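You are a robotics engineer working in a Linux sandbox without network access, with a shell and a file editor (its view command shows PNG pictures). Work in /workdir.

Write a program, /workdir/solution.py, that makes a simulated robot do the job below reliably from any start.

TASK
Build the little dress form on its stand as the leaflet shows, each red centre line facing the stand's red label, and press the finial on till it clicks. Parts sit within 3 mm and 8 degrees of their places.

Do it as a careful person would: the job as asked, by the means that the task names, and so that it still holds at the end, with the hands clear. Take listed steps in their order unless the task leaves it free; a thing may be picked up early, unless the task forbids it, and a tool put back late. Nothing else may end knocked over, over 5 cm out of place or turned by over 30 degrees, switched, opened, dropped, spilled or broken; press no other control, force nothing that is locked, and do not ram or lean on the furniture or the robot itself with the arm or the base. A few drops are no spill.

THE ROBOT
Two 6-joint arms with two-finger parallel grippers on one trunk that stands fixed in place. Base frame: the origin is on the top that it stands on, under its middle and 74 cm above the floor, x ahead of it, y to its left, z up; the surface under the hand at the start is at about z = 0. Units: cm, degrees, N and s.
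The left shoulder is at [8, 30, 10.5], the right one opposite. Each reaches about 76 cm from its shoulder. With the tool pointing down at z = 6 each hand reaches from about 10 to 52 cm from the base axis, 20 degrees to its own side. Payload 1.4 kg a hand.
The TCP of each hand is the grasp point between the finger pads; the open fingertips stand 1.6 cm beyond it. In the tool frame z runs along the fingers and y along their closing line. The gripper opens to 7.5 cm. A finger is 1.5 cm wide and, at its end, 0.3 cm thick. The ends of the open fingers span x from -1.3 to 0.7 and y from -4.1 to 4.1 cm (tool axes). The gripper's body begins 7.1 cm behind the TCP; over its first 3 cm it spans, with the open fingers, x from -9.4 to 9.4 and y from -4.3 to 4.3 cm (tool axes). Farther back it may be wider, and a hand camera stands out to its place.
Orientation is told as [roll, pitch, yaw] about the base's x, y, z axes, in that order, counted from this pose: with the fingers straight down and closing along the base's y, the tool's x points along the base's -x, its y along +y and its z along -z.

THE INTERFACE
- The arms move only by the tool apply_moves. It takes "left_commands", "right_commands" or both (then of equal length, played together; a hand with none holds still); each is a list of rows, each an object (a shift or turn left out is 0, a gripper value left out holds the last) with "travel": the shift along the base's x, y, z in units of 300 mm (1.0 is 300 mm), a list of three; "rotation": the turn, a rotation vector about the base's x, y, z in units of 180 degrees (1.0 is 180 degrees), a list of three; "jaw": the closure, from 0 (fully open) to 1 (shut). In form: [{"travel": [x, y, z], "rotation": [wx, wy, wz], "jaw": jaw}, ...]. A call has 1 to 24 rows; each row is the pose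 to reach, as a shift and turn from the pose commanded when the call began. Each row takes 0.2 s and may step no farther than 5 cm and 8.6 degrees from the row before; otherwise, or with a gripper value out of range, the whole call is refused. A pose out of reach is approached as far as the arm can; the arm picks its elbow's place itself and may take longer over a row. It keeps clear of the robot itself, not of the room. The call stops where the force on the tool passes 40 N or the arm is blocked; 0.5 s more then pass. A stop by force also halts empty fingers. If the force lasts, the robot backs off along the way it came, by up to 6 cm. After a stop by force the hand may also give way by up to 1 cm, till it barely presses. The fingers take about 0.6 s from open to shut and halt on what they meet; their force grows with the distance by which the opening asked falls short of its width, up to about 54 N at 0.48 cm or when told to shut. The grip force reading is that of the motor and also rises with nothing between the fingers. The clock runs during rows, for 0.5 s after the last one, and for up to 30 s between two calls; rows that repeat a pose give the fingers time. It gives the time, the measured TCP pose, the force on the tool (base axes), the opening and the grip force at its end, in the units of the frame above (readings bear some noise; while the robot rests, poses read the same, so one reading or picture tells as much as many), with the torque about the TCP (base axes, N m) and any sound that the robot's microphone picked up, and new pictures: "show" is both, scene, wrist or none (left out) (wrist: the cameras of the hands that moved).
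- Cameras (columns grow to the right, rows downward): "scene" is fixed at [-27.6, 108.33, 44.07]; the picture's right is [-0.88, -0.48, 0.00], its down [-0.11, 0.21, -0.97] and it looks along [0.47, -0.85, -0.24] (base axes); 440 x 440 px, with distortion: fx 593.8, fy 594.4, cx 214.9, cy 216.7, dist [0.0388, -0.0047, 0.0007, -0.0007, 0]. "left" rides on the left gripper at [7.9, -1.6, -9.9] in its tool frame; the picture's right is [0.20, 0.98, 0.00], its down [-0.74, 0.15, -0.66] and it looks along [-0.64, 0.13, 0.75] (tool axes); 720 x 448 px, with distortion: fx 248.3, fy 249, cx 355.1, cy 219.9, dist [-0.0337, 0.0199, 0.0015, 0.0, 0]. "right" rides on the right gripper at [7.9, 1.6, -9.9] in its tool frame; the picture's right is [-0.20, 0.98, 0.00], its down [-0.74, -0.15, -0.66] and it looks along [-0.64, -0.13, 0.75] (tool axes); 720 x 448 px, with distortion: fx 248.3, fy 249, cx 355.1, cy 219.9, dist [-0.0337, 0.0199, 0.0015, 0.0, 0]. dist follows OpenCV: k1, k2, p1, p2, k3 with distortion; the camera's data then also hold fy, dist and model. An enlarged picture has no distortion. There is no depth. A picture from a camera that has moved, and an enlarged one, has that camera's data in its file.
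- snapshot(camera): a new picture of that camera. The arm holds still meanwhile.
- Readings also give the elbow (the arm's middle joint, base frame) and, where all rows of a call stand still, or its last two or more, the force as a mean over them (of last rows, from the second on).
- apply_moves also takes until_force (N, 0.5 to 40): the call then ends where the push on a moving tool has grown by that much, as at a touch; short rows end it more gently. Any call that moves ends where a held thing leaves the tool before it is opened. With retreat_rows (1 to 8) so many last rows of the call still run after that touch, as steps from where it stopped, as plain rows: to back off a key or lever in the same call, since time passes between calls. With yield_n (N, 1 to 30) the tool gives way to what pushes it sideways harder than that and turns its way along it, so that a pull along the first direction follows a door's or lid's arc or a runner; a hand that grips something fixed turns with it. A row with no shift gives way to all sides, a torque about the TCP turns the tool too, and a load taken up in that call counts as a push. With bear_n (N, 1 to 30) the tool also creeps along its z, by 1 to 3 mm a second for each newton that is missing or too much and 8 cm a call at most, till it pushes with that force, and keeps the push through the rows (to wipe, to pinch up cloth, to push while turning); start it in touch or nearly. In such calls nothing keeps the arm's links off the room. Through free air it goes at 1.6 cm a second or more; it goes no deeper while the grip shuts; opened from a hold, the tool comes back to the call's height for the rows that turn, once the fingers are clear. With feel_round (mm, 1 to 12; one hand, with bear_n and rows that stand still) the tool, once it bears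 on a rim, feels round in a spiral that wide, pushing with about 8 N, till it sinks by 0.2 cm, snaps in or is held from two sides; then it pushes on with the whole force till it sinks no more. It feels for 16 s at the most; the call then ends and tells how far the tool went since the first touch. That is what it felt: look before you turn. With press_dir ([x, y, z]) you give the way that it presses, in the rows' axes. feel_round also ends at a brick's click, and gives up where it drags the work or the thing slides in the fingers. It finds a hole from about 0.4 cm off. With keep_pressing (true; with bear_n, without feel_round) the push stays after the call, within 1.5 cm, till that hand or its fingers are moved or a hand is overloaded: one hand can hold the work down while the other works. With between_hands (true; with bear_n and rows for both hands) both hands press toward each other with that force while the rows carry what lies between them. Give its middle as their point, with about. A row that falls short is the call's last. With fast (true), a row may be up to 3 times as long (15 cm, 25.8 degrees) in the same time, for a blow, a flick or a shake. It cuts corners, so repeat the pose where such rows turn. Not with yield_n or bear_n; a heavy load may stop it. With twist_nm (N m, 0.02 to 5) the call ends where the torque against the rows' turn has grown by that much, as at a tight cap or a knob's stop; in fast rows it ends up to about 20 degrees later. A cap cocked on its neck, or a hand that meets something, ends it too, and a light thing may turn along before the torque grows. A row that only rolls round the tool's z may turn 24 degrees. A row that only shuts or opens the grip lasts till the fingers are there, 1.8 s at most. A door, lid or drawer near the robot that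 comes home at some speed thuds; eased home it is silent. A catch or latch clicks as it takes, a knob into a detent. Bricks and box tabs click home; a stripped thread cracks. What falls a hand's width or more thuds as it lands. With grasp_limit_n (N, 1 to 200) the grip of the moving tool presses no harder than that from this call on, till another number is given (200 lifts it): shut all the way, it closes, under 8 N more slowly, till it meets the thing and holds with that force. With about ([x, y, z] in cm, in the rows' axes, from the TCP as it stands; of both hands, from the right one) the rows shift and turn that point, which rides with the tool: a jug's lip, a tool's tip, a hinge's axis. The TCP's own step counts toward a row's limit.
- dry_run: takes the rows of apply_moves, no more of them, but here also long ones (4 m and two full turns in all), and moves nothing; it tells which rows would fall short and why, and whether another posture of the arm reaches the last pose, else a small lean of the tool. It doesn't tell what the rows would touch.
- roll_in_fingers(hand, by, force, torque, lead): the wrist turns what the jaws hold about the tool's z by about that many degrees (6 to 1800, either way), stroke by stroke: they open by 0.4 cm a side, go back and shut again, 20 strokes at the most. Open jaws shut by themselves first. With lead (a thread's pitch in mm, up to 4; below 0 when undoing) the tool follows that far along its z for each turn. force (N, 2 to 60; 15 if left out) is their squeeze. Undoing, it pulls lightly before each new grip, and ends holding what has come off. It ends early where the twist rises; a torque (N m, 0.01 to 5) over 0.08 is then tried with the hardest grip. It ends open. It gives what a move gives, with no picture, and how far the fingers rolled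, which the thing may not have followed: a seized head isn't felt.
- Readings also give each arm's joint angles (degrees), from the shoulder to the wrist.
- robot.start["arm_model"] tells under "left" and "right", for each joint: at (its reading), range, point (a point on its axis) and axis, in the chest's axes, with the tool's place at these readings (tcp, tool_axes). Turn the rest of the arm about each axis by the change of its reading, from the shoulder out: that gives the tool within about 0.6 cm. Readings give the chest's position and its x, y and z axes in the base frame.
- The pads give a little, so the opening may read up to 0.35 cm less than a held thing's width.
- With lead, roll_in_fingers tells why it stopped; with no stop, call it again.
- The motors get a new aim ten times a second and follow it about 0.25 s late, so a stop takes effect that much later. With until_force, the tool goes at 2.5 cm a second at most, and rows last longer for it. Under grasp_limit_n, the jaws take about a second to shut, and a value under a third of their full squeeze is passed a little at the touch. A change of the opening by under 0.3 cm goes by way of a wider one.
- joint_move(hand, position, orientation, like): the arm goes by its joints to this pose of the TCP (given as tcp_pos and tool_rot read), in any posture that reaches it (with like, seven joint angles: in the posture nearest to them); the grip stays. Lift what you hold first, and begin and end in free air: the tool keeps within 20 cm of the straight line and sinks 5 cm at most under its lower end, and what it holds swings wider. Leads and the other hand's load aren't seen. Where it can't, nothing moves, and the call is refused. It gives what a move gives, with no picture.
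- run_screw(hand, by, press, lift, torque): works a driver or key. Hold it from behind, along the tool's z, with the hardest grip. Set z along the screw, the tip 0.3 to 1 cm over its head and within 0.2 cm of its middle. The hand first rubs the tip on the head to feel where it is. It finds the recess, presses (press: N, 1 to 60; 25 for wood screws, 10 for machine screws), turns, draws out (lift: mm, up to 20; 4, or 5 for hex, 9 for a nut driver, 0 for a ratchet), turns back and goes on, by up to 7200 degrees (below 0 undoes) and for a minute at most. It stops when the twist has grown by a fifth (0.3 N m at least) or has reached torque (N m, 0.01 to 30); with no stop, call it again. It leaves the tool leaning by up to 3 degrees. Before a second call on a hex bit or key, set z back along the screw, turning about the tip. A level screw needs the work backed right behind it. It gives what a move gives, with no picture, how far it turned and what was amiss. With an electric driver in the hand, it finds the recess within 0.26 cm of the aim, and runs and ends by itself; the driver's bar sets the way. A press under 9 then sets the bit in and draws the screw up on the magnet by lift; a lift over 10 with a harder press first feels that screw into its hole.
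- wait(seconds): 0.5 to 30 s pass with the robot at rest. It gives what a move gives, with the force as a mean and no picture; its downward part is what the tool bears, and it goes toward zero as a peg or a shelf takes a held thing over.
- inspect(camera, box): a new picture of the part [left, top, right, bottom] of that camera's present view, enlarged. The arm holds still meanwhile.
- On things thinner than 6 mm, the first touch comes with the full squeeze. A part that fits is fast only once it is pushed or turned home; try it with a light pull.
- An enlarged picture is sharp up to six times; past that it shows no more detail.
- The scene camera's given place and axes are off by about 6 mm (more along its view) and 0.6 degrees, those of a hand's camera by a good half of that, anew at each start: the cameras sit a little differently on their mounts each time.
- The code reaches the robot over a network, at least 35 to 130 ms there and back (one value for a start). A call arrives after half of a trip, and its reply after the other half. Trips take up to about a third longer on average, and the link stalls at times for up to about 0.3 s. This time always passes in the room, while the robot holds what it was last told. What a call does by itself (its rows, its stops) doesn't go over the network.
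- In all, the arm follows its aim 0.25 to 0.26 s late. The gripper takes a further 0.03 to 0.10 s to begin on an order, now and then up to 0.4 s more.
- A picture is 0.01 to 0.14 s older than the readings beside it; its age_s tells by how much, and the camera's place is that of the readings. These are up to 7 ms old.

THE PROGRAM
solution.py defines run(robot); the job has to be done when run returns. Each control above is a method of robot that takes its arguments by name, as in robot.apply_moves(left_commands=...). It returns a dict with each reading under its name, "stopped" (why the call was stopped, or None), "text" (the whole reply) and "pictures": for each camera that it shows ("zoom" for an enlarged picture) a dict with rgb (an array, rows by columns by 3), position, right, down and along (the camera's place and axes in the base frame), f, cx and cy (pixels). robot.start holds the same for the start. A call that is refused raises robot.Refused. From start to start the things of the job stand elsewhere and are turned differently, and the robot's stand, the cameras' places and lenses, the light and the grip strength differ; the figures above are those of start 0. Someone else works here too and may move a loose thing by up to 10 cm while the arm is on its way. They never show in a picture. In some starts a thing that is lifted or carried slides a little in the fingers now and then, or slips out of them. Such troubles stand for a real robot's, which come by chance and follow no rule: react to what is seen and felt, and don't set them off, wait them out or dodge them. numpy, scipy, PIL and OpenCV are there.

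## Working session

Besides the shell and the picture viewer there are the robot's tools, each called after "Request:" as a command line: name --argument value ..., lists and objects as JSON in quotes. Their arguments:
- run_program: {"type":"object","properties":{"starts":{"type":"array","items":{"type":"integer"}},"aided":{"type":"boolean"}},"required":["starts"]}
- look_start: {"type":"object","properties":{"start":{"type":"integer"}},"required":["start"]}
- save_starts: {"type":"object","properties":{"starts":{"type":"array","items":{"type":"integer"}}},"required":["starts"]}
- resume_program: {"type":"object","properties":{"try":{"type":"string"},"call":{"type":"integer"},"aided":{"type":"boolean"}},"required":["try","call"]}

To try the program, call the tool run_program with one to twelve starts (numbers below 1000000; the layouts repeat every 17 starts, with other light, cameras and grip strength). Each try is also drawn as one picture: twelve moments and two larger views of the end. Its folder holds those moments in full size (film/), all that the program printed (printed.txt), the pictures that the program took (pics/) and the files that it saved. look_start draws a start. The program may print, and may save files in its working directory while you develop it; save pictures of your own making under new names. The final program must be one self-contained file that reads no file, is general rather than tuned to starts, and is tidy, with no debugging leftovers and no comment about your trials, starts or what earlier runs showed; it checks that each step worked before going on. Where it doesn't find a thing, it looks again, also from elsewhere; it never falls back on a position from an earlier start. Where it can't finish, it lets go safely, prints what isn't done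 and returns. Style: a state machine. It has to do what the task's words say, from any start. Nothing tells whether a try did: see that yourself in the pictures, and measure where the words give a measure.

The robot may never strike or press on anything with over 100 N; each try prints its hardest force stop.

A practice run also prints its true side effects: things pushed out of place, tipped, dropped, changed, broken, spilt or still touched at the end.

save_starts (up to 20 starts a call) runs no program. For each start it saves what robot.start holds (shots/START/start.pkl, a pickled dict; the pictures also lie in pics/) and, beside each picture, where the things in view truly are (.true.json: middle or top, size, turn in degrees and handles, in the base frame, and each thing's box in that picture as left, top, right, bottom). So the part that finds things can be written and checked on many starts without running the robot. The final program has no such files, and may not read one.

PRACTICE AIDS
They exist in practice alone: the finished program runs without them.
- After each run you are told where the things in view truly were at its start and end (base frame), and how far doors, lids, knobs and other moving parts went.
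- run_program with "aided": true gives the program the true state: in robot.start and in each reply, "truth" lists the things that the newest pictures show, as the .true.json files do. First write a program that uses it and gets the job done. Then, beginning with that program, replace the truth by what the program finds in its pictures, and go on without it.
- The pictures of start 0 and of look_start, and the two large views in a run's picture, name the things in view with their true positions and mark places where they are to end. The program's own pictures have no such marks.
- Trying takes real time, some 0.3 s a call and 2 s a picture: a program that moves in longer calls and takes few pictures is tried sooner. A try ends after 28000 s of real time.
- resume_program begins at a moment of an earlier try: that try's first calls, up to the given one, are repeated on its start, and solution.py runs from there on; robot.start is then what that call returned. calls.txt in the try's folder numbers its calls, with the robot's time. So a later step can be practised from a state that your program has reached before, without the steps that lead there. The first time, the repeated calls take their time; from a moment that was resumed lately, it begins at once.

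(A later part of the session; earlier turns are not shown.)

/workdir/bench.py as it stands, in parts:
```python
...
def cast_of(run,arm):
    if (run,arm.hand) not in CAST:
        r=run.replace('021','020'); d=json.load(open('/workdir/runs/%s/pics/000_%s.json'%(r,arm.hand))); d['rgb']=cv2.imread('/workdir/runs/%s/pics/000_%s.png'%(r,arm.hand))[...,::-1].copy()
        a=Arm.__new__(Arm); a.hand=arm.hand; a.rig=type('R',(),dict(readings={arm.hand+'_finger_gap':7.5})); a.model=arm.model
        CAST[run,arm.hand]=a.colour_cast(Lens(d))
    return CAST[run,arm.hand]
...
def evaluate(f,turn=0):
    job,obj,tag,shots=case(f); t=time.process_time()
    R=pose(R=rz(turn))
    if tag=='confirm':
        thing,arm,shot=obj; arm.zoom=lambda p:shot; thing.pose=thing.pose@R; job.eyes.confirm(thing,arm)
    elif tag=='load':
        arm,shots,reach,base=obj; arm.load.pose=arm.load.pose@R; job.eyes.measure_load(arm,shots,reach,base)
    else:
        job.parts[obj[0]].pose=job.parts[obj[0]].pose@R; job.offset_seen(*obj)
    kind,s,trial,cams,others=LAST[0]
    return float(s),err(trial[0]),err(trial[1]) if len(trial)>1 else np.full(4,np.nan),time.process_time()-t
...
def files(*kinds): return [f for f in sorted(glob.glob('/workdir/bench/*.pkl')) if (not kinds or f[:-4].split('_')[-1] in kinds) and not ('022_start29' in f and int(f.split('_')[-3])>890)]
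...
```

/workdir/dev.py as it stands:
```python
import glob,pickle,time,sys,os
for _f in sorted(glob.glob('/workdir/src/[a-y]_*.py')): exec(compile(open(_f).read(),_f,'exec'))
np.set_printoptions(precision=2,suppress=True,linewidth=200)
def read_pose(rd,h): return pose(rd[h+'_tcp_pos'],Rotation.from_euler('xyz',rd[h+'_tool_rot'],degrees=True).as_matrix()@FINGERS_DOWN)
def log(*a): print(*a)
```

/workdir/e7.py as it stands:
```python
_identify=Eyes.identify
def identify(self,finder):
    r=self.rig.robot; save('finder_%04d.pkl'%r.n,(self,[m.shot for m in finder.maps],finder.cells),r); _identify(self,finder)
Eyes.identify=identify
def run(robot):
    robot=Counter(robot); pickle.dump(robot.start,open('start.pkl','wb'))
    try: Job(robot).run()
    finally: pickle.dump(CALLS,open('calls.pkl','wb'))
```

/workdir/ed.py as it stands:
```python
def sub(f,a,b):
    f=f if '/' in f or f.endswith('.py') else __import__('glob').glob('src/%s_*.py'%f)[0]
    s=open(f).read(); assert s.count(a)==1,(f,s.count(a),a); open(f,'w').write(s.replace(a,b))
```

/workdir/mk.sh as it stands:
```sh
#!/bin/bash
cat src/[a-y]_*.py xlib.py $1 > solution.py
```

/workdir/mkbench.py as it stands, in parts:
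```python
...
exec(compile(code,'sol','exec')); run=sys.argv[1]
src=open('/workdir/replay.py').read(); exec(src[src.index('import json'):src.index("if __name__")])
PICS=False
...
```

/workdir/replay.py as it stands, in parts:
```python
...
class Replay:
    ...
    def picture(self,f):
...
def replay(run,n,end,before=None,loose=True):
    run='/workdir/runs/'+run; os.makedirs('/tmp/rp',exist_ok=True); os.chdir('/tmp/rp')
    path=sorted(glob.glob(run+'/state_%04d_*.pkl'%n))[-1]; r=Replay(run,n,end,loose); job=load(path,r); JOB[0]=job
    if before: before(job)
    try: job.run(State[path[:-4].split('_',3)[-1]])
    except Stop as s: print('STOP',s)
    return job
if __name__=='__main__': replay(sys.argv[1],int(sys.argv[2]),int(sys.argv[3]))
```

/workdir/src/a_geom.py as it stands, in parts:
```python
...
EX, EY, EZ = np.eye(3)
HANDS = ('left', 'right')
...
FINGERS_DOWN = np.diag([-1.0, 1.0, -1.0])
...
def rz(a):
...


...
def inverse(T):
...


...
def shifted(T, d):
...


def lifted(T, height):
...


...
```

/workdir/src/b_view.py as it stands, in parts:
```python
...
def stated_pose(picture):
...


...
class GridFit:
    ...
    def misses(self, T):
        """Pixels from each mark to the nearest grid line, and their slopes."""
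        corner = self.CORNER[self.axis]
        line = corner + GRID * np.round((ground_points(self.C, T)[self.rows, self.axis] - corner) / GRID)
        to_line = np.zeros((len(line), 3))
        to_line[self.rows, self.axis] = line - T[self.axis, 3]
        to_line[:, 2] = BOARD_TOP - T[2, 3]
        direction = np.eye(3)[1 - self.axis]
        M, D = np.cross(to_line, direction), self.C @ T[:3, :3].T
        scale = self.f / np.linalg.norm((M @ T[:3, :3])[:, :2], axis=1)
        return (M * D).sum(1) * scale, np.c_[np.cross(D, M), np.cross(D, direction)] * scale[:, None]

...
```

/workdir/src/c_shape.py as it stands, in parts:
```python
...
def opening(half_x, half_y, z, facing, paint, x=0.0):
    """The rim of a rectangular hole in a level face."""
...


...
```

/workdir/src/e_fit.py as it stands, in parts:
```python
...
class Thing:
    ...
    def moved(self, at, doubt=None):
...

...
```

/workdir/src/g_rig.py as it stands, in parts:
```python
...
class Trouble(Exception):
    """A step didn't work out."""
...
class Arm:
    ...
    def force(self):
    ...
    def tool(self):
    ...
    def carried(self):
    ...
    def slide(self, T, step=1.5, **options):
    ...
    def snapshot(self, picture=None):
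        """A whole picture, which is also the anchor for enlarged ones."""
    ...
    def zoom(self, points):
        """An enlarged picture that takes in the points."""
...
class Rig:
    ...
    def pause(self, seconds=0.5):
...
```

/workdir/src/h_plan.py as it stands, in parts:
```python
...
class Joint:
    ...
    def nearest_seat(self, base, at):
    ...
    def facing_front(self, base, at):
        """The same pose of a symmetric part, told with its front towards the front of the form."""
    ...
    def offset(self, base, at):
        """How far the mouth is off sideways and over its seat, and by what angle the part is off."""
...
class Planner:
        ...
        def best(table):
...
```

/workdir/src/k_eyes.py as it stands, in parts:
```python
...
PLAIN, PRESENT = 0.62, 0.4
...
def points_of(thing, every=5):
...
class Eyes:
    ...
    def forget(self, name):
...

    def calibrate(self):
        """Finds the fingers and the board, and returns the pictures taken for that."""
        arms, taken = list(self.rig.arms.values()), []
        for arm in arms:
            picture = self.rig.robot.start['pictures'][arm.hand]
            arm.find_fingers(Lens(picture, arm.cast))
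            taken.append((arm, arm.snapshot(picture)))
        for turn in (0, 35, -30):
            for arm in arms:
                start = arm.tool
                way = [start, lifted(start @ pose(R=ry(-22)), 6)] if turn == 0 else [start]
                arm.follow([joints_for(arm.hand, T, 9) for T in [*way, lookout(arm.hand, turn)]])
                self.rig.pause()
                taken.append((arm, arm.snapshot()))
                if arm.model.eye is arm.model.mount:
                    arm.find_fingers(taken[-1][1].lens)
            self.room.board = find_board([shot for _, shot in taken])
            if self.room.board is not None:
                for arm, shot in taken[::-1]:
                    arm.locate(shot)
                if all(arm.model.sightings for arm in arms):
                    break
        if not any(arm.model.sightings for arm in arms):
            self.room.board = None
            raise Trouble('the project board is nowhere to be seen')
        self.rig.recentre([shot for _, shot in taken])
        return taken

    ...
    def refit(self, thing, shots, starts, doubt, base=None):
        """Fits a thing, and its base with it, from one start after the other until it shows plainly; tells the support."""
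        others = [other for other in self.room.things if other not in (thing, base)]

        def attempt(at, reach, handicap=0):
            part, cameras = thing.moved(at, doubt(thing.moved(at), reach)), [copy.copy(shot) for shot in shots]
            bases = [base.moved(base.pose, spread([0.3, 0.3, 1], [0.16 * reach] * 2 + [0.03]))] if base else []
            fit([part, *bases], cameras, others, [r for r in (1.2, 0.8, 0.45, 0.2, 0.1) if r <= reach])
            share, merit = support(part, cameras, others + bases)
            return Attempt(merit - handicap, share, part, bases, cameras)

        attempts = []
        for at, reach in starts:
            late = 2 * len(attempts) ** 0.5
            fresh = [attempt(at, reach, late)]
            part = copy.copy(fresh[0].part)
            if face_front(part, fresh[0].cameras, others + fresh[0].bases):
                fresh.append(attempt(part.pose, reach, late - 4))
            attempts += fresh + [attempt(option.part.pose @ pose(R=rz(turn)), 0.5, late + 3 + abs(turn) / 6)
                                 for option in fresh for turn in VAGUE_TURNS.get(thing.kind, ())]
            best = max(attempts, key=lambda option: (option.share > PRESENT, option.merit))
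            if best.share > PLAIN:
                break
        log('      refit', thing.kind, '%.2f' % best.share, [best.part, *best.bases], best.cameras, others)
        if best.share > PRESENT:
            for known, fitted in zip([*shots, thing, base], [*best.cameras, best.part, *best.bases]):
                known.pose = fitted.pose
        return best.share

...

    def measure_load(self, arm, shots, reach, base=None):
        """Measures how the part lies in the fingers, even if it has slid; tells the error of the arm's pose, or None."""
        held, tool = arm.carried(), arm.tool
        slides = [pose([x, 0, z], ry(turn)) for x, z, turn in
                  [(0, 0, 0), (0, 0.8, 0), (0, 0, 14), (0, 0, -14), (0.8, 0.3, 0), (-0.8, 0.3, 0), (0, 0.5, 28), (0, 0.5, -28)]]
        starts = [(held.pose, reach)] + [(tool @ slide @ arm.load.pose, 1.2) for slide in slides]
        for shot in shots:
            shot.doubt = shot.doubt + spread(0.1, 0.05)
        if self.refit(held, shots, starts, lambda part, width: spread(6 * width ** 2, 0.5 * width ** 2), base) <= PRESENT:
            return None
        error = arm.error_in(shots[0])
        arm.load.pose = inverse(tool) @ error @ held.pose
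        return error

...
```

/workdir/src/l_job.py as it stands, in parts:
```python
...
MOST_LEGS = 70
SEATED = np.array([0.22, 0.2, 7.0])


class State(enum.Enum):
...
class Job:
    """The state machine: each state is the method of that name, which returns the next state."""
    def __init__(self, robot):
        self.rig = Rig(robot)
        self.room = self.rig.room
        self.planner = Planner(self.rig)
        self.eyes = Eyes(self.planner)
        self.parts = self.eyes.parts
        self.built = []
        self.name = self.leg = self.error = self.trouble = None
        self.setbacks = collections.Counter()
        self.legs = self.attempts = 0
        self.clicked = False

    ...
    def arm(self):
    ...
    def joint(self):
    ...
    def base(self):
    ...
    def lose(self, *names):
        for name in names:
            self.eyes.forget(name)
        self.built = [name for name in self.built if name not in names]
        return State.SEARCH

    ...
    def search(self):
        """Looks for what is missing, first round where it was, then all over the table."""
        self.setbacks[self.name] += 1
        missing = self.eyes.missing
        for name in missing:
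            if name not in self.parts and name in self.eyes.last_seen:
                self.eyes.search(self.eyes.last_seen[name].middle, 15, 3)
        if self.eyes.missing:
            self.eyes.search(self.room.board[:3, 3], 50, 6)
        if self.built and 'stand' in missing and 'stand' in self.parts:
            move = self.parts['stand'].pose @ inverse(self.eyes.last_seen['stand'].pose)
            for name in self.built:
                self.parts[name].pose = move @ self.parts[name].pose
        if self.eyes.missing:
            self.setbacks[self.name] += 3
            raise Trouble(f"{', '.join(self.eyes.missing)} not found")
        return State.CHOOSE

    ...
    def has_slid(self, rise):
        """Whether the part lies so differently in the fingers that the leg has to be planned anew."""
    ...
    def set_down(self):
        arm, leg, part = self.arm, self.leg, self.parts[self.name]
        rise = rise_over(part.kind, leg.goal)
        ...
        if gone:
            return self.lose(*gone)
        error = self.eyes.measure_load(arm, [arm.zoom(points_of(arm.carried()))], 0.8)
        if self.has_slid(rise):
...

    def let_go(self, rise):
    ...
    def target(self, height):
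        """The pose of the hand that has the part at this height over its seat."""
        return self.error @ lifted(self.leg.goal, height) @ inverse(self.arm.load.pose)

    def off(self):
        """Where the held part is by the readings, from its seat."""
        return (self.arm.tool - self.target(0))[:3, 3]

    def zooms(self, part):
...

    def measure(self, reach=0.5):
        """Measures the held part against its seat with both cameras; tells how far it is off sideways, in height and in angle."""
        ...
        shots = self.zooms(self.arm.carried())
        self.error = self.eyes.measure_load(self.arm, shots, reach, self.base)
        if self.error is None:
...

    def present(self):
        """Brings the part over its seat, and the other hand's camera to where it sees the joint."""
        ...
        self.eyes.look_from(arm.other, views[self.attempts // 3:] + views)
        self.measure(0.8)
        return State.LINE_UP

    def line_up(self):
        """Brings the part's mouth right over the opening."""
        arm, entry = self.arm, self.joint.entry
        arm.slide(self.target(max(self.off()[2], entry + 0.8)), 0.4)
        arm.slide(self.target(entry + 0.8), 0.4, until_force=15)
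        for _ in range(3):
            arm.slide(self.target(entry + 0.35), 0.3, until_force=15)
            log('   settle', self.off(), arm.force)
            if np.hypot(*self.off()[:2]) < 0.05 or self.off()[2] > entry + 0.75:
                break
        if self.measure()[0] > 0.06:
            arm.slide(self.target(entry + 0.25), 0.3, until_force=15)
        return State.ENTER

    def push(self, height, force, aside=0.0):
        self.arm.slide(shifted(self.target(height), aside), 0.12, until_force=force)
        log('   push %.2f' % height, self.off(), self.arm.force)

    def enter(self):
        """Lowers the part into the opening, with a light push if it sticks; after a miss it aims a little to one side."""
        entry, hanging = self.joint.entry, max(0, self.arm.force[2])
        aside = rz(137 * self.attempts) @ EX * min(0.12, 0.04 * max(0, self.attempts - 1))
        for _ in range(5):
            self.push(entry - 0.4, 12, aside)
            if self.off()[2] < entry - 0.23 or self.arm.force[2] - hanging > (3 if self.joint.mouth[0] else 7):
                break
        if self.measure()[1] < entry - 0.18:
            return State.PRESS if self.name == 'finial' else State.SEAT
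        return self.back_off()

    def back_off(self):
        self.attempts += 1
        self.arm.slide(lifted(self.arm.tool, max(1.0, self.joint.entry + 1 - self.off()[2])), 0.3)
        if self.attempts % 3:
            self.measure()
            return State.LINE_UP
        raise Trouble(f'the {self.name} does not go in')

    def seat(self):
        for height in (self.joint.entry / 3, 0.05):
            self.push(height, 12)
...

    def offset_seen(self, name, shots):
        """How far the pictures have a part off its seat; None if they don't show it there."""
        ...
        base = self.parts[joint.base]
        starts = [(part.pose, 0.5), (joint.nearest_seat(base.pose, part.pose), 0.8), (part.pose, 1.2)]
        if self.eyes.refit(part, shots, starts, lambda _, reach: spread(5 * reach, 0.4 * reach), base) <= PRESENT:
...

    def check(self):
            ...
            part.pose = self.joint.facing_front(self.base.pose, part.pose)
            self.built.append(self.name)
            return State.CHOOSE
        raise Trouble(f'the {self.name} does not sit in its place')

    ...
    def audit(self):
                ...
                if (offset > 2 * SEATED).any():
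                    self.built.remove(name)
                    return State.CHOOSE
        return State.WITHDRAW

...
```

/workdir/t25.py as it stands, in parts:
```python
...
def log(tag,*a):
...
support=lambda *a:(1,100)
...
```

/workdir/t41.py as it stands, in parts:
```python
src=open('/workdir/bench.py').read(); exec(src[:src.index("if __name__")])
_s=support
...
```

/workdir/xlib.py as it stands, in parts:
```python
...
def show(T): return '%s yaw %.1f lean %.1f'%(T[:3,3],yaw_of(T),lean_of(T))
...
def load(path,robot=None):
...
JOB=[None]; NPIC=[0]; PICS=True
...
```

View /workdir/v/a.jpg

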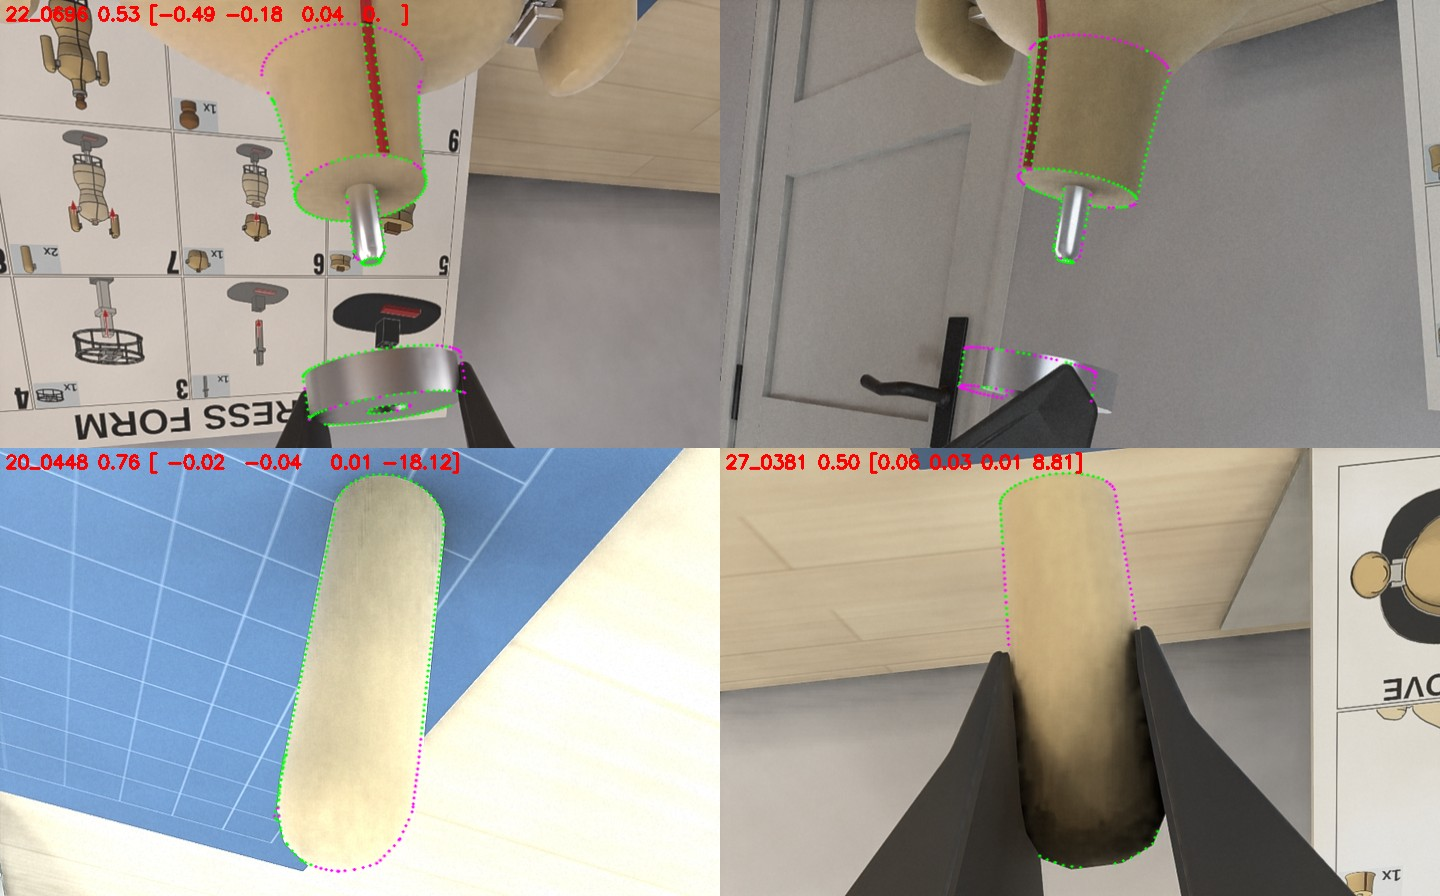

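```bash
cd /workdir; cat > /tmp/ed1.py <<'E'
from ed import sub
sub('k','''        for at, reach in starts:
            late = 2 * len(attempts) ** 0.5
''','''        for late, (at, reach) in enumerate(starts):
''')
sub('k','''late + 3 + abs(turn) / 6)''','''late + 5 + abs(turn) / 6)''')
sub('k','''            if best.share > PLAIN:
''','''            if late and best.share > PLAIN:
''')
sub('k','''    def measure_load(self, arm, shots, reach, base=None):''','''    def measure_load(self, arm, shots, base=None):''')
sub('k','''starts = [(held.pose, reach)] + [''','''starts = [(held.pose, 0.5), (held.pose, 0.8)] + [''')
sub('l','''[arm.zoom(points_of(arm.carried()))], 0.8)''','''[arm.zoom(points_of(arm.carried()))])''')
sub('l','''    def measure(self, reach=0.5):''','''    def measure(self):''')
sub('l','''shots, reach, self.base)''','''shots, self.base)''')
sub('l','''        self.measure(0.8)''','''        self.measure()''')
sub('bench.py','''measure_load(arm,shots,reach,base)''','''measure_load(arm,shots,base)''')
E
PYTHONPATH=. python3 /tmp/ed1.py; OMP_NUM_THREADS=1 python3 bench.py 0
```

```text
  ! 019_start20_0448_confirm_arm.pkl 0.76 [ -0.026  -0.045   0.021 -17.978]
  ! 021_start22_0557_confirm_arm.pkl 0.49 [-0.017  0.04   0.046 -0.109]
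  ! 022_start27_0358_confirm_arm.pkl 0.65 [ 0.163 -0.002 -0.019 16.609]
  ! 022_start27_0375_load_arm.pkl 0.72 [-0.04   0.016 -0.043 13.152]
  ! 022_start27_0381_load_arm.pkl 0.51 [ 0.036  0.024  0.021 10.293]
  ! 022_start27_0580_load_neck.pkl 0.88 [ 0.028 -0.072  0.    -4.94 ]
  ! 022_start27_0587_confirm_neck.pkl 0.75 [-0.016  0.015  0.044 -4.501]
  ! 022_start27_0775_seen_arm.pkl 0.89 [ 0.078  0.087 -0.029 -5.115]
  ! 022_start27_0780_seen_arm.pkl 0.66 [ 0.017  0.037 -0.008 -5.299]
  ! 022_start29_0653_confirm_arm.pkl 0.51 [ 0.094 -0.103 -0.032  7.286]
  ! 022_start29_0874_seen_arm.pkl 0.62 [ 0.397  0.207 -0.262 -0.24 ]
('confirm', 'arm') 34 support 0.734 rms [0.094 0.108 0.05  5.099] rel 0 t 0.22
('confirm', 'bust') 6 support 0.763 rms [0.052 0.029 0.042 0.406] rel 0 t 0.14
('confirm', 'cage') 4 support 0.767 rms [0.032 0.052 0.064 0.3  ] rel 0 t 0.11
('confirm', 'finial') 9 support 0.934 rms [0.043 0.042 0.027 0.   ] rel 0 t 0.06
('confirm', 'hip') 6 support 0.733 rms [0.079 0.036 0.058 0.312] rel 0 t 0.11
('confirm', 'neck') 13 support 0.833 rms [0.046 0.045 0.02  1.483] rel 0 t 0.35
('confirm', 'plate') 10 support 0.885 rms [0.064 0.056 0.012 0.   ] rel 0 t 0.06
('confirm', 'pole') 4 support 0.805 rms [0.022 0.025 0.025 0.564] rel 0 t 0.07
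('confirm', 'waist') 4 support 0.830 rms [0.027 0.036 0.02  0.522] rel 0 t 0.11
('load', 'arm') 47 support 0.798 rms [0.055 0.073 0.039 2.644] rel [0.052 0.053 0.073 2.337] t 0.84
('load', 'bust') 17 support 0.780 rms [0.059 0.062 0.037 0.491] rel [0.066 0.043 0.064 0.773] t 0.28
('load', 'cage') 16 support 0.690 rms [0.06  0.072 0.051 0.323] rel [0.041 0.032 0.057 1.464] t 0.36
('load', 'finial') 14 support 0.958 rms [0.061 0.054 0.05  0.   ] rel [0.058 0.029 0.078 0.206] t 0.15
('load', 'hip') 17 support 0.792 rms [0.063 0.077 0.05  0.447] rel [0.044 0.055 0.063 1.183] t 0.24
('load', 'neck') 28 support 0.816 rms [0.049 0.073 0.052 1.345] rel [0.119 0.306 0.103 1.345] t 1.04
('load', 'plate') 19 support 0.742 rms [0.052 0.083 0.054 0.   ] rel [0.044 0.035 0.031 0.339] t 0.21
('load', 'pole') 28 support 0.763 rms [0.097 0.09  0.039 1.456] rel [0.03  0.033 0.037 1.461] t 0.21
('load', 'waist') 16 support 0.792 rms [0.087 0.057 0.046 0.254] rel [0.037 0.05  0.054 0.353] t 0.28
('seen', 'arm') 16 support 0.770 rms [0.123 0.091 0.074 2.187] rel [0.152 0.079 0.081 2.28 ] t 0.82
('seen', 'bust') 4 support 0.722 rms [0.083 0.101 0.064 0.384] rel [0.04  0.051 0.044 1.255] t 0.29
('seen', 'cage') 4 support 0.740 rms [0.072 0.047 0.03  0.414] rel [0.032 0.018 0.028 1.037] t 0.25
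('seen', 'finial') 4 support 0.890 rms [0.064 0.063 0.027 0.   ] rel [0.053 0.008 0.082 0.433] t 0.18
('seen', 'hip') 4 support 0.787 rms [0.052 0.083 0.052 0.482] rel [0.049 0.081 0.035 1.411] t 0.24
('seen', 'neck') 4 support 0.612 rms [0.049 0.102 0.041 0.634] rel [0.028 0.052 0.069 0.608] t 1.67
('seen', 'plate') 4 support 0.755 rms [0.037 0.06  0.058 0.   ] rel [0.052 0.059 0.02  0.368] t 0.20
('seen', 'pole') 4 support 0.805 rms [0.13  0.104 0.031 0.915] rel [0.01  0.021 0.007 1.054] t 0.21
('seen', 'waist') 4 support 0.708 rms [0.091 0.039 0.064 0.275] rel [0.028 0.028 0.021 0.155] t 0.29
```

```bash
cd /workdir; for r in 019_start20 021_start22 022_start27 022_start29; do echo $r; grep -E "^   check " runs/$r/printed.txt | sed -E 's/\[[^]]*\] yaw/ yaw/2' | cut -c1-170; done; ls runs/019_start20 | grep -v -E "fit_|state_"
```

```text
019_start20
   check pole [ 0.01 -0.02  1.36] pole [31.6   7.57  2.  ] yaw -88.6 lean 0.3 TRUE d yaw -178 tilt 0 (own yaw -89)
   check cage [0.03 0.04 0.3 ] cage [31.64  7.55  6.63] yaw -87.8 lean 0.3 TRUE d yaw -88 tilt 0 (own yaw -88)
   check hip [ 0.18 -0.    1.06] hip [31.65  7.57  9.52] yaw -90.2 lean 0.0 TRUE d yaw -91 tilt 0 (own yaw -91)
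   check waist [0.05 0.01 0.11] waist [31.69  7.57 15.13] yaw -90.4 lean 0.1 TRUE d yaw -91 tilt 0 (own yaw -91)
   check bust [0.04 0.03 0.56] bust [31.7   7.58 18.33] yaw -91.3 lean 0.4 TRUE d yaw -92 tilt 0 (own yaw -92)
   check first arm [0.08 0.09 5.12] arm [31.46  1.5  17.62] yaw -93.2 lean 5.2 TRUE d yaw -92 tilt 5 (own yaw -94)
   check second arm [0.06 0.09 4.24] arm [31.73 13.53 17.69] yaw 89.5 lean 4.1 TRUE d yaw 89 tilt 4 (own yaw 89)
   check neck [0.04 0.   0.45] neck [31.65  7.55 25.54] yaw -91.5 lean 0.3 TRUE d yaw -92 tilt 0 (own yaw -92)
   check plate [0.05 0.01 0.15] plate [31.58  7.49 27.94] yaw -91.7 lean 0.4 TRUE d yaw -84 tilt 0 (own yaw -92)
   check finial [0.01 0.1  0.4 ] finial [31.63  7.47 28.78] yaw -91.8 lean 0.3 TRUE d yaw 66 tilt 0 (own yaw -92)
   check first arm [0.03 0.08 4.7 ] arm [31.45  1.65 17.68] yaw -91.3 lean 4.6 TRUE d yaw -92 tilt 5 (own yaw -92)
   check second arm [0.08 0.07 4.51] arm [31.72 13.39 17.68] yaw 88.4 lean 4.3 TRUE d yaw 88 tilt 5 (own yaw 88)
021_start22
   check first arm [0.07 0.03 0.57] arm [ 31.98 -18.18  17.69] yaw -89.3 lean 0.9 TRUE d yaw -90 tilt 1 (own yaw -89)
   check second arm [0.05 0.06 3.64] arm [31.87 -5.73 17.73] yaw 93.0 lean 2.5 TRUE d yaw 92 tilt 3 (own yaw 93)
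   check neck [0.01 0.   0.18] neck [ 32.   -11.84  25.55] yaw -89.3 lean 0.1 TRUE d yaw -90 tilt 0 (own yaw -89)
   check plate [0.04 0.06 0.35] plate [ 32.03 -11.84  28.02] yaw -89.5 lean 0.3 TRUE d yaw 14 tilt 0 (own yaw -89)
   check finial [0.03 0.11 0.43] finial [ 32.03 -11.9   28.8 ] yaw -89.7 lean 0.2 TRUE d yaw 161 tilt 0 (own yaw -89)
   check first arm [0.05 0.08 4.56] arm [ 31.96 -17.71  17.7 ] yaw -88.4 lean 4.4 TRUE d yaw -89 tilt 5 (own yaw -88)
   check second arm [0.17 0.04 3.8 ] arm [32.   -5.93 17.63] yaw 90.9 lean 3.9 TRUE d yaw 91 tilt 5 (own yaw 91)
022_start27
   check pole [ 0.04 -0.01  0.7 ] pole [32.03 -1.57  1.98] yaw -90.2 lean 0.3 TRUE d yaw 179 tilt 0 (own yaw -90)
   check cage [0.03 0.02 1.24] cage [31.99 -1.66  6.58] yaw -91.6 lean 0.2 TRUE d yaw -92 tilt 0 (own yaw -92)
   check hip [0.07 0.04 0.63] hip [31.93 -1.56  9.57] yaw -90.4 lean 0.3 TRUE d yaw -91 tilt 0 (own yaw -90)
   check waist [ 0.03 -0.03  0.45] waist [31.97 -1.65 15.18] yaw -90.5 lean 0.1 TRUE d yaw -91 tilt 0 (own yaw -90)
   check bust [ 0.06 -0.03  0.82] bust [31.96 -1.64 18.32] yaw -92.3 lean 0.2 TRUE d yaw -92 tilt 0 (own yaw -92)
   check first arm [0.07 0.05 2.29] arm [31.78 -8.07 17.6 ] yaw -93.6 lean 2.3 TRUE d yaw -92 tilt 2 (own yaw -94)
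   check second arm [0.07 0.1  4.59] arm [32.17  4.28 17.7 ] yaw 89.8 lean 4.2 TRUE d yaw 89 tilt 4 (own yaw 90)
   check neck [ 0.01 -0.    0.33] neck [31.87 -1.63 25.51] yaw -84.4 lean 0.2 TRUE d yaw -84 tilt 0 (own yaw -84)
   check plate [0.05 0.03 0.04] plate [31.86 -1.7  27.94] yaw -84.0 lean 0.4 TRUE d yaw -109 tilt 0 (own yaw -84)
   check finial [0.01 0.08 0.11] finial [31.91 -1.67 28.74] yaw -84.0 lean 0.3 TRUE d yaw -57 tilt 0 (own yaw -84)
   check first arm [0.31 0.03 6.64] arm [32.42 -7.5  17.66] yaw -89.2 lean 4.4 TRUE d yaw -84 tilt 5 (own yaw -89)
   check second arm [0.14 0.08 7.35] arm [31.37  4.19 17.68] yaw 90.3 lean 4.8 TRUE d yaw 96 tilt 5 (own yaw 90)
022_start29
   check pole [ 0.   -0.02  0.31] pole [ 32.16 -11.44   1.94] yaw -89.1 lean 0.2 TRUE d yaw -178 tilt 0 (own yaw -89)
   check cage [0.02 0.02 0.23] cage [ 32.01 -11.51   6.62] yaw -92.3 lean 0.2 TRUE d yaw 88 tilt 0 (own yaw -92)
   check hip [0.14 0.07 1.28] hip [ 32.1  -11.66   9.54] yaw -90.2 lean 0.1 TRUE d yaw -90 tilt 0 (own yaw -90)
   check waist [0.02 0.02 0.36] waist [ 32.15 -11.47  15.13] yaw -89.6 lean 0.2 TRUE d yaw -90 tilt 0 (own yaw -90)
   check bust [ 0.05 -0.01  0.68] bust [ 32.07 -11.61  18.32] yaw -89.2 lean 0.1 TRUE d yaw -89 tilt 0 (own yaw -89)
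   check first arm [0.07 0.03 1.77] arm [ 32.15 -18.04  17.61] yaw -90.8 lean 1.6 TRUE d yaw -90 tilt 2 (own yaw -91)
   check second arm [0.06 0.03 2.41] arm [31.85 -5.48 17.74] yaw 93.1 lean 0.2 TRUE d yaw 91 tilt 1 (own yaw 93)
   check neck [ 0.03 -0.    0.31] neck [ 32.09 -11.67  25.52] yaw -89.3 lean 0.4 TRUE d yaw -90 tilt 0 (own yaw -89)
   check plate [0.02 0.03 0.25] plate [ 32.1  -11.64  27.94] yaw -89.0 lean 0.4 TRUE d yaw 119 tilt 0 (own yaw -89)
   check finial [0.01 0.11 0.2 ] finial [ 32.08 -11.72  28.77] yaw -88.9 lean 0.4 TRUE d yaw -167 tilt 0 (own yaw -89)
   check first arm [ 0.28 -0.03  4.24] arm [ 32.17 -17.39  17.54] yaw -89.0 lean 4.2 TRUE d yaw -90 tilt 5 (own yaw -89)
   check second arm [ 0.45 -0.09  3.55] arm [32.11 -5.81 17.53] yaw 91.7 lean 3.2 TRUE d yaw 90 tilt 5 (own yaw 92)
calls.pkl
calls.txt
film
film.png
finder_0040.pkl
pics
printed.txt
solution.py
```

```bash
cd /workdir; cat > /tmp/ed1.py <<'E'
from ed import sub
sub('l','''SEATED = np.array([0.22, 0.2, 7.0])
''','''
# How far a part may be measured off sideways, in height and in angle: at the right height its joint centres it.
SEATED = np.array([0.45, 0.27, 15.0])
''')
sub('l','''        self.built = []
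        self.name = self.leg = self.error = self.trouble = None
''','''        self.built = {}
        self.name = self.leg = self.seated = self.held = self.trouble = None
''')
sub('l','''            self.eyes.forget(name)
        self.built = [name for name in self.built if name not in names]
''','''            self.eyes.forget(name)
            self.built.pop(name, None)
''')
sub('l','''        if self.built and 'stand' in missing and 'stand' in self.parts:
            move = self.parts['stand'].pose @ inverse(self.eyes.last_seen['stand'].pose)
            for name in self.built:
                self.parts[name].pose = move @ self.parts[name].pose
''','''        if 'stand' in missing and 'stand' in self.parts:
            for name, on_stand in self.built.items():
                self.parts[name].pose = self.parts['stand'].pose @ on_stand
''')
sub('l','''        return self.error @ lifted(self.leg.goal, height) @ inverse(self.arm.load.pose)
''','''        return lifted(self.seated, height)
''')
sub('l','''        return (self.arm.tool - self.target(0))[:3, 3]
''','''        return (self.arm.tool - self.seated)[:3, 3]
''')
a=open('src/l_job.py').read(); i=a.index('    def measure(self'); j=a.index('    def present(self')
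a=a[:i]+'''    def sight(self):
        """Finds the held part and its base with both cameras; tells the error of the arm's pose, or None."""
        self.rig.pause()
        shots = self.zooms(self.arm.carried())
        error = self.eyes.measure_load(self.arm, shots, self.base)
        if error is not None:
            self.held = self.arm.load.moved(inverse(error) @ self.arm.carried().pose)
            log('   sight', np.round(self.joint.offset(self.base.pose, self.held.pose), 2), 'base %.2f' % support(self.base, shots, [*self.room.things, self.held])[0], self.arm.force)
        return error, shots

    def take_aim(self):
        """Aims the free part anew at its seat; tells how far it is off sideways, in height and in angle."""
        error, shots = self.sight()
        if error is None:
            self.attempts += 3
            raise Trouble(f'the {self.name} does not show in the fingers')
        if support(self.base, shots, [*self.room.things, self.held])[0] < 0.3:
            self.attempts += 3
            self.lose('stand' if self.setbacks[self.name] < 6 else self.joint.base)
            raise Trouble(f'the {self.joint.base} has moved')
        if self.has_slid(self.joint.hover):
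            raise Trouble(f'the {self.name} has slid in the fingers')
        self.leg.goal = self.joint.nearest_seat(self.base.pose, self.held.pose)
        self.leg.grip = inverse(self.arm.load.pose)
        self.seated = error @ self.leg.goal @ self.leg.grip
        return self.joint.offset(self.base.pose, self.held.pose)

    def gauge(self):
        """How high the entered part is over its seat. The base gives way to it, so the aim is kept but for its height."""
        resting_pose = self.base.pose
        if self.sight()[0] is not None:
            self.seated[2, 3] = self.arm.tool[2, 3] - self.joint.offset(self.base.pose, self.held.pose)[1]
        self.base.pose = resting_pose
        return self.off()[2]

'''+a[j:]
i=a.index('    def line_up(self'); j=a.index('    def offset_seen(self')
a=a[:i]+'''    def line_up(self):
        """Brings the part's mouth right over the opening."""
        arm, entry = self.arm, self.joint.entry
        arm.slide(self.target(max(self.off()[2], entry + 0.8)), 0.4)
        arm.slide(self.target(entry + 0.8), 0.4, until_force=15)
        for _ in range(3):
            for _ in range(3):
                arm.slide(self.target(entry + 0.35), 0.3, until_force=15)
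                log('   settle', self.off(), arm.force)
                if np.hypot(*self.off()[:2]) < 0.05 or self.off()[2] > entry + 0.75:
                    break
            aside, _, angle = self.take_aim()
            if aside < 0.25 and angle < 4:
                break
        if aside > 0.06:
            arm.slide(self.target(entry + 0.25), 0.3, until_force=15)
        return State.ENTER

    def push(self, height, force):
        self.arm.slide(self.target(height), 0.12, until_force=force)
        log('   push %.2f' % height, self.off(), self.arm.force)

    def enter(self):
        """Lowers the part into the opening, with a light push if it sticks; after a miss it aims a little to one side."""
        entry, hanging = self.joint.entry, max(0, self.arm.force[2])
        self.seated = shifted(self.seated, rz(137 * self.attempts) @ EX * min(0.12, 0.04 * max(0, self.attempts - 1)))
        for _ in range(5):
            self.push(entry - 0.4, 12)
            if self.off()[2] < entry - 0.23 or self.arm.force[2] - hanging > (3 if self.joint.mouth[0] else 7):
                break
        if self.gauge() < entry - 0.18:
            return State.PRESS if self.name == 'finial' else State.SEAT
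        return self.back_off()

    def back_off(self):
        self.attempts += 1
        self.arm.slide(lifted(self.arm.tool, max(1.0, self.joint.entry + 1 - self.off()[2])), 0.3)
        if self.attempts % 3:
            self.take_aim()
            return State.LINE_UP
        raise Trouble(f'the {self.name} does not go in')

    def seat(self):
        """Pushes the part home. One that sticks well inside is let go to settle, as pulling it out would lift its base."""
        for height in (self.joint.entry / 3, 0.05):
            self.push(height, 12)
        for _ in range(3):
            self.push(-0.15, 20)
            if self.gauge() < 0.12 or self.arm.force[2] > 15:
                break
        return State.RELEASE if self.off()[2] < self.joint.entry - 0.5 else self.back_off()

    def press(self):
        """Presses the finial on until it clicks."""
        self.rig.heard = ''
        for height in (0.22, 0.05, *[-0.2] * 10):
            self.push(height, 20)
            self.clicked = any(sound in self.rig.heard for sound in ('snap', 'click'))
            if self.clicked or self.arm.force[2] > 28:
                break
        return State.RELEASE if self.clicked or self.gauge() < 0.1 else self.back_off()

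    def release(self):
        arm = self.arm
        self.parts[self.name].pose = self.joint.facing_front(self.base.pose, lifted(self.leg.goal, max(0, self.off()[2])))
        for _ in range(4):
            arm.slide(lifted(arm.tool, 0.1), 0.1)
            log('   eased', self.off(), arm.force)
            if arm.force[2] < 3:
                break
        self.let_go(self.joint.hover)
        return State.CHECK

'''+a[j:]
open('src/l_job.py','w').write(a)
sub('l','''        self.measure()
        return State.LINE_UP

    def line_up''','''        self.take_aim()
        return State.LINE_UP

    def line_up''')
sub('l','''            self.built.append(self.name)
''','''            self.built[self.name] = inverse(self.parts['stand'].pose) @ part.pose
''')
sub('l','''                    self.built.remove(name)
''','''                    del self.built[name]
''')
sub('l','''        starts = [(part.pose, 0.5), (joint.nearest_seat(base.pose, part.pose), 0.8), (part.pose, 1.2)]''','''        starts = [(part.pose, 0.5), (joint.nearest_seat(base.pose, part.pose), 0.8), (part.pose, 1.2)]''')
sub('b','''        scale = self.f / np.linalg.norm((M @ T[:3, :3])[:, :2], axis=1)''','''        scale = self.f / np.maximum(np.linalg.norm((M @ T[:3, :3])[:, :2], axis=1), 1e-6)''')
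E
PYTHONPATH=. python3 /tmp/ed1.py; grep -n "self.error\|measure(" src/l_job.py; cat t25.py | head -30; cat fake.py
```

```text
# offline run of the state machine with ideal perception
exec(open('/workdir/fake.py').read())
exec(open('xlib.py').read()); PICS=False
VERBOSE=os.environ.get('V')
_log=log
def log(tag,*a):
    if tag=='STATE': JOB[0]=a[1]
    if VERBOSE: _log(tag,*a)
    elif tag=='TROUBLE': _log(tag,*a)
    elif tag.strip()=='plan': print('  ',a[0],a[1],fmt(a[2]),'%.1f'%time.process_time())
    elif 'viewpoint' in tag: print(tag,*a)
LYING={}
if os.path.exists('lying.pkl'): LYING=pickle.load(open('lying.pkl','rb'))
def survey(self):
    room=self.room; T=self.rig.robot.truth
    room.board=pose([t['centre'][:2]+[0] for t in T if 'board' in t['name']][0]); th=[]
    for t in T:
        k=tkind(t)
        if k:
            at=truth_pose(k,t)
            if t['tilt']>45: at=LYING.get(N%17,resting(room,k,rz(t['yaw'])@attitudes(k)[0],np.array([t['centre']]))[0])
            th.append(Thing(k,SHAPES[k],at))
        if k=='pole': th.append(Thing('holder',SHAPES['holder'],truth_pose(k,t)))
    th.sort(key=lambda t:t.pose[1,3]); room.things=list(th)
    for name in KIT:
        c=[t for t in th if t.kind==kind_of(name)]
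        if c: th.remove(c[0])
        else: c=[Thing(kind_of(name),SHAPES[kind_of(name)],np.eye(4))]; c[0].pose=pose(self.planner.free_spots(c[0],[room.board[:3,3]])[0]); room.things+=c; print('   invented',name)
        self.parts[name]=c[0]
    room.unseen=0
exec(open('/workdir/dev.py').read())
import json
class Fake:
    """kinematic stand-in for planning tests"""
    def __init__(self,n):
        st=pickle.load(open('/workdir/shots/%d/start.pkl'%n,'rb')); self.start=st; self.rd={k:v for k,v in st.items()}
        T={}
        for c in ['scene','left','right']:
            for t in json.load(open(f'/workdir/shots/{n}/pics/000_{c}.true.json'))['things']: T[(t['name'],tuple(t['centre']))]=t
        self.truth=list(T.values()); self.clock=0; self.n=0
    def apply_moves(self,**k):
        self.n+=1
        for h in HANDS:
            rows=k.get(h+'_commands')
            if not rows: continue
            T0=read_pose(self.rd,h); prev=np.zeros(6); assert len(rows)<=24
            for r in rows:
                d=np.r_[np.array(r.get('rotation',[0,0,0]))*np.pi,np.array(r.get('travel',[0,0,0]))*30]
                dd=apart(nudged(T0,d),nudged(T0,prev)); assert dd[0]<=5 and dd[1]<=8.6,dd; prev=d
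                q=joints_for(h,nudged(T0,d),9)
                if joint_room(q)<0: print('   !! joint limit',q)
                if 'jaw' in r: self.rd[h+'_finger_gap']=7.5*(1-r['jaw'])
            T=nudged(T0,prev); self.rd[h+'_tcp_pos']=T[:3,3].tolist(); self.rd[h+'_tool_rot']=Rotation.from_matrix(T[:3,:3]@FINGERS_DOWN).as_euler('xyz',degrees=True).tolist()
            self.clock+=.2*len(rows)+.5
        return dict(self.rd,stopped=None)
    def wait(self,seconds): self.n+=1; return dict(self.rd,stopped=None)
    def snapshot(self,camera): self.n+=1; return dict(self.rd,stopped=None)
    class Refused(Exception): pass
```

```bash
cd /workdir; cat > t42.py <<'E'
src=open('/workdir/replay.py').read(); exec(src[:src.index("if __name__")])
PICS=False
for run in sys.argv[1:]:
    r=Replay('/workdir/runs/'+run,0,60,True); job=Job(r); JOB[0]=job
    print(run,[(a.hand,a.cast) for a in job.rig.arms.values()])
    taken=job.eyes.calibrate(); print(' calibrate',r.n,[(a.hand,s.located) for a,s in taken],show(job.room.board))
    out=[]
    for c in r.calls:
        if c[0]>r.n and c[1]=='snapshot' and c[0]<52:
            job.rig.readings.update(c[3]); arm=job.rig.arms[c[2]['camera']]; s=arm.snapshot(r.picture(r.files[c[0]])); out.append((arm.hand[0],s.located))
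    print(' survey',out)
E
OMP_NUM_THREADS=1 python3 t42.py 022_start29 022_start27 2>&1 | tail -20
```

```text
Traceback (most recent call last):
  File "/workdir/t42.py", line 4, in <module>
    r=Replay('/workdir/runs/'+run,0,60,True); job=Job(r); JOB[0]=job
                                                  ~~~^^^
  File "/workdir/src/l_job.py", line 40, in __init__
    self.rig = Rig(robot)
               ~~~^^^^^^^
  File "/workdir/src/g_rig.py", line 213, in __init__
    self.arms = {hand: Arm(self, hand) for hand in HANDS}
                       ~~~^^^^^^^^^^^^
  File "/workdir/src/g_rig.py", line 27, in __init__
    picture = rig.robot.start['pictures'][hand]
              ~~~~~~~~~~~~~~~^^^^^^^^^^^^
KeyError: 'pictures'
```

```bash
cd /workdir; ls runs/022_start29 | grep -v -E "fit_|state_"; cat > t42.py <<'E'
src=open('/workdir/replay.py').read(); exec(src[:src.index("if __name__")])
PICS=False
for run in sys.argv[1:]:
    r=Replay('/workdir/runs/'+run,0,60,True)
    job0=load(sorted(glob.glob('/workdir/runs/%s/finder_*.pkl'%run))[0],r)[0]
    for h in HANDS:
        p=r.picture('000_%s.png'%h); r.start.setdefault('pictures',{})[h]=p
        T=stated_pose(p)@inverse(job0.rig.arms[h].model.mount)
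        r.start[h+'_tcp_pos']=T[:3,3]; r.start[h+'_tool_rot']=Rotation.from_matrix(T[:3,:3]@FINGERS_DOWN).as_euler('xyz',degrees=True)
    job=Job(r); JOB[0]=job
    print(run,[(a.hand,a.cast) for a in job.rig.arms.values()])
    taken=job.eyes.calibrate(); print(' calibrate',r.n,[(a.hand,s.located) for a,s in taken],show(job.room.board))
    out=[]
    for c in r.calls:
        if c[0]>r.n and c[1]=='snapshot' and c[0]<52:
            job.rig.readings.update(c[3]); arm=job.rig.arms[c[2]['camera']]; s=arm.snapshot(r.picture(r.files[c[0]])); out.append((arm.hand[0],s.located))
    print(' survey',out)
E
OMP_NUM_THREADS=1 python3 t42.py 022_start29 022_start27 2>&1 | tail -20
```

```text
calls.pkl
calls.txt
film
film.png
finder_0051.pkl
finder_0063.pkl
finder_0073.pkl
finder_0096.pkl
finder_0116.pkl
finder_0139.pkl
finder_0238.pkl
finder_0249.pkl
finder_0272.pkl
finder_0517.pkl
finder_0914.pkl
finder_0935.pkl
finder_0956.pkl
finder_0977.pkl
pics
printed.txt
solution.py
022_start29 [('left', array([ 0.03,  0.01, -0.03], dtype=float32)), ('right', array([ 0.12, -0.01, -0.11], dtype=float32))]
 calibrate 6 [('left', True), ('right', True), ('left', True), ('right', True)] [ 35.65 -12.     0.  ] yaw 0.0 lean 0.0
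 survey [('l', False), ('r', False), ('l', False), ('r', False), ('l', False), ('l', False), ('l', False), ('l', False), ('l', False), ('r', False), ('r', False), ('r', False), ('r', False), ('r', False)]
022_start27 [('left', array([ 0.03,  0.01, -0.05], dtype=float32)), ('right', array([ 0.04,  0.01, -0.05], dtype=float32))]
 calibrate 6 [('left', True), ('right', True), ('left', True), ('right', True)] [35.55 -1.92  0.  ] yaw 0.0 lean 0.0
 survey [('l', False), ('l', False), ('l', False), ('l', False), ('l', False), ('r', False), ('r', False), ('r', False), ('r', False), ('r', False), ('r', False)]
```

```bash
cd /workdir; cat >> t42.py <<'E'
    for c in r.calls[:24]: print(c[0],c[1],{k:v for k,v in c[2].items() if 'commands' not in k},r.files.get(c[0]),c[3]['left_tcp_pos'],c[3]['right_tcp_pos'])
    print(sorted(os.listdir('/workdir/runs/'+run+'/pics'))[:30])
E
OMP_NUM_THREADS=1 python3 t42.py 022_start27 2>&1 | tail -30 | cut -c1-400
```

```text
022_start27 [('left', array([ 0.03,  0.01, -0.05], dtype=float32)), ('right', array([ 0.04,  0.01, -0.05], dtype=float32))]
 calibrate 6 [('left', True), ('right', True), ('left', True), ('right', True)] [35.55 -1.92  0.  ] yaw 0.0 lean 0.0
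 survey [('l', False), ('l', False), ('l', False), ('l', False), ('l', False), ('r', False), ('r', False), ('r', False), ('r', False), ('r', False), ('r', False)]
1 apply_moves {} None [28.61, 24.55, 20.97] [39.81, -29.6, 11.93]
2 wait {'seconds': 0.5} None [28.6, 24.55, 20.97] [39.81, -29.6, 11.93]
Traceback (most recent call last):
  File "/workdir/t42.py", line 18, in <module>
    for c in r.calls[:24]: print(c[0],c[1],{k:v for k,v in c[2].items() if 'commands' not in k},r.files.get(c[0]),c[3]['left_tcp_pos'],c[3]['right_tcp_pos'])
                                                                                                                  ~~~~^^^^^^^^^^^^^^^^
KeyError: 'left_tcp_pos'
```

```bash
cd /workdir; python3 - <<'E'
s=open('t42.py').read(); s=s[:s.index("    for c in r.calls[:24]")]
s=s.replace("        if c[0]>r.n and c[1]=='snapshot'","        job.rig.readings.update(c[3])\n        if c[0]>r.n and c[1]=='snapshot'")
open('t42.py','w').write(s)
E
OMP_NUM_THREADS=1 python3 t42.py 022_start29 022_start27 2>&1 | tail -30 | cut -c1-400; ./mk.sh e7.py; python3 -m pyflakes solution.py | head; sed -n 30,80p t25.py
```

```text
022_start29 [('left', array([ 0.03,  0.01, -0.03], dtype=float32)), ('right', array([ 0.12, -0.01, -0.11], dtype=float32))]
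 calibrate 6 [('left', True), ('right', True), ('left', True), ('right', True)] [ 35.65 -12.     0.  ] yaw 0.0 lean 0.0
 survey [('l', True), ('r', True), ('l', True), ('r', True), ('l', True), ('l', True), ('l', True), ('l', True), ('l', True), ('r', True), ('r', True), ('r', True), ('r', True), ('r', True)]
022_start27 [('left', array([ 0.03,  0.01, -0.05], dtype=float32)), ('right', array([ 0.04,  0.01, -0.05], dtype=float32))]
 calibrate 6 [('left', True), ('right', True), ('left', True), ('right', True)] [35.55 -1.92  0.  ] yaw 0.0 lean 0.0
 survey [('l', True), ('l', True), ('l', True), ('l', True), ('l', True), ('r', True), ('r', True), ('r', True), ('r', True), ('r', True), ('r', True)]
    room.unseen=0
    for h,a in self.rig.arms.items():
        a.anchor=a.shot_of(Lens(self.rig.robot.start['pictures'][h]),a.model.camera(a.motors),spread(1,1)); a.follow([joints_for(h,x,9) for x in (a.tool,lifted(a.tool@pose(R=ry(-22)),6),lookout(h,0))])
    HOOK(self)
    return State.CHOOSE
HOOK=lambda job:None
Job.survey=survey
Arm.snapshot=lambda self:None
Arm.zoom=lambda self,p:None
Eyes.check_round=lambda self,s:[]
Eyes.confirm=lambda self,t,a:np.eye(4)
Eyes.measure_load=lambda self,*a:np.eye(4)
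def refit(self,part,shots,starts,*a): part.pose=starts[1][0]; return 1
Eyes.refit=refit
support=lambda *a:(1,100)
_open=Arm.open_to
Arm.open_to=lambda self,g:_open(self,g or JOB[0].leg.width)
def press(self): self.push(0,10); self.clicked=True; return State.RELEASE
Job.press=press
Job.seat=lambda self:(self.push(0,10),State.RELEASE)[1]
def play(n):
    global N; N=n
    print('--- layout',n); t0=time.process_time(); robot=Fake(n); job=Job(robot); job.run(); print('   legs',job.legs,'clock %.0f calls %d cpu %.0f'%(robot.clock,robot.n,time.process_time()-t0)); return job
if __name__=='__main__':
    for n in map(int,sys.argv[1:]): play(n)
python3.13: No module named pyflakes
```

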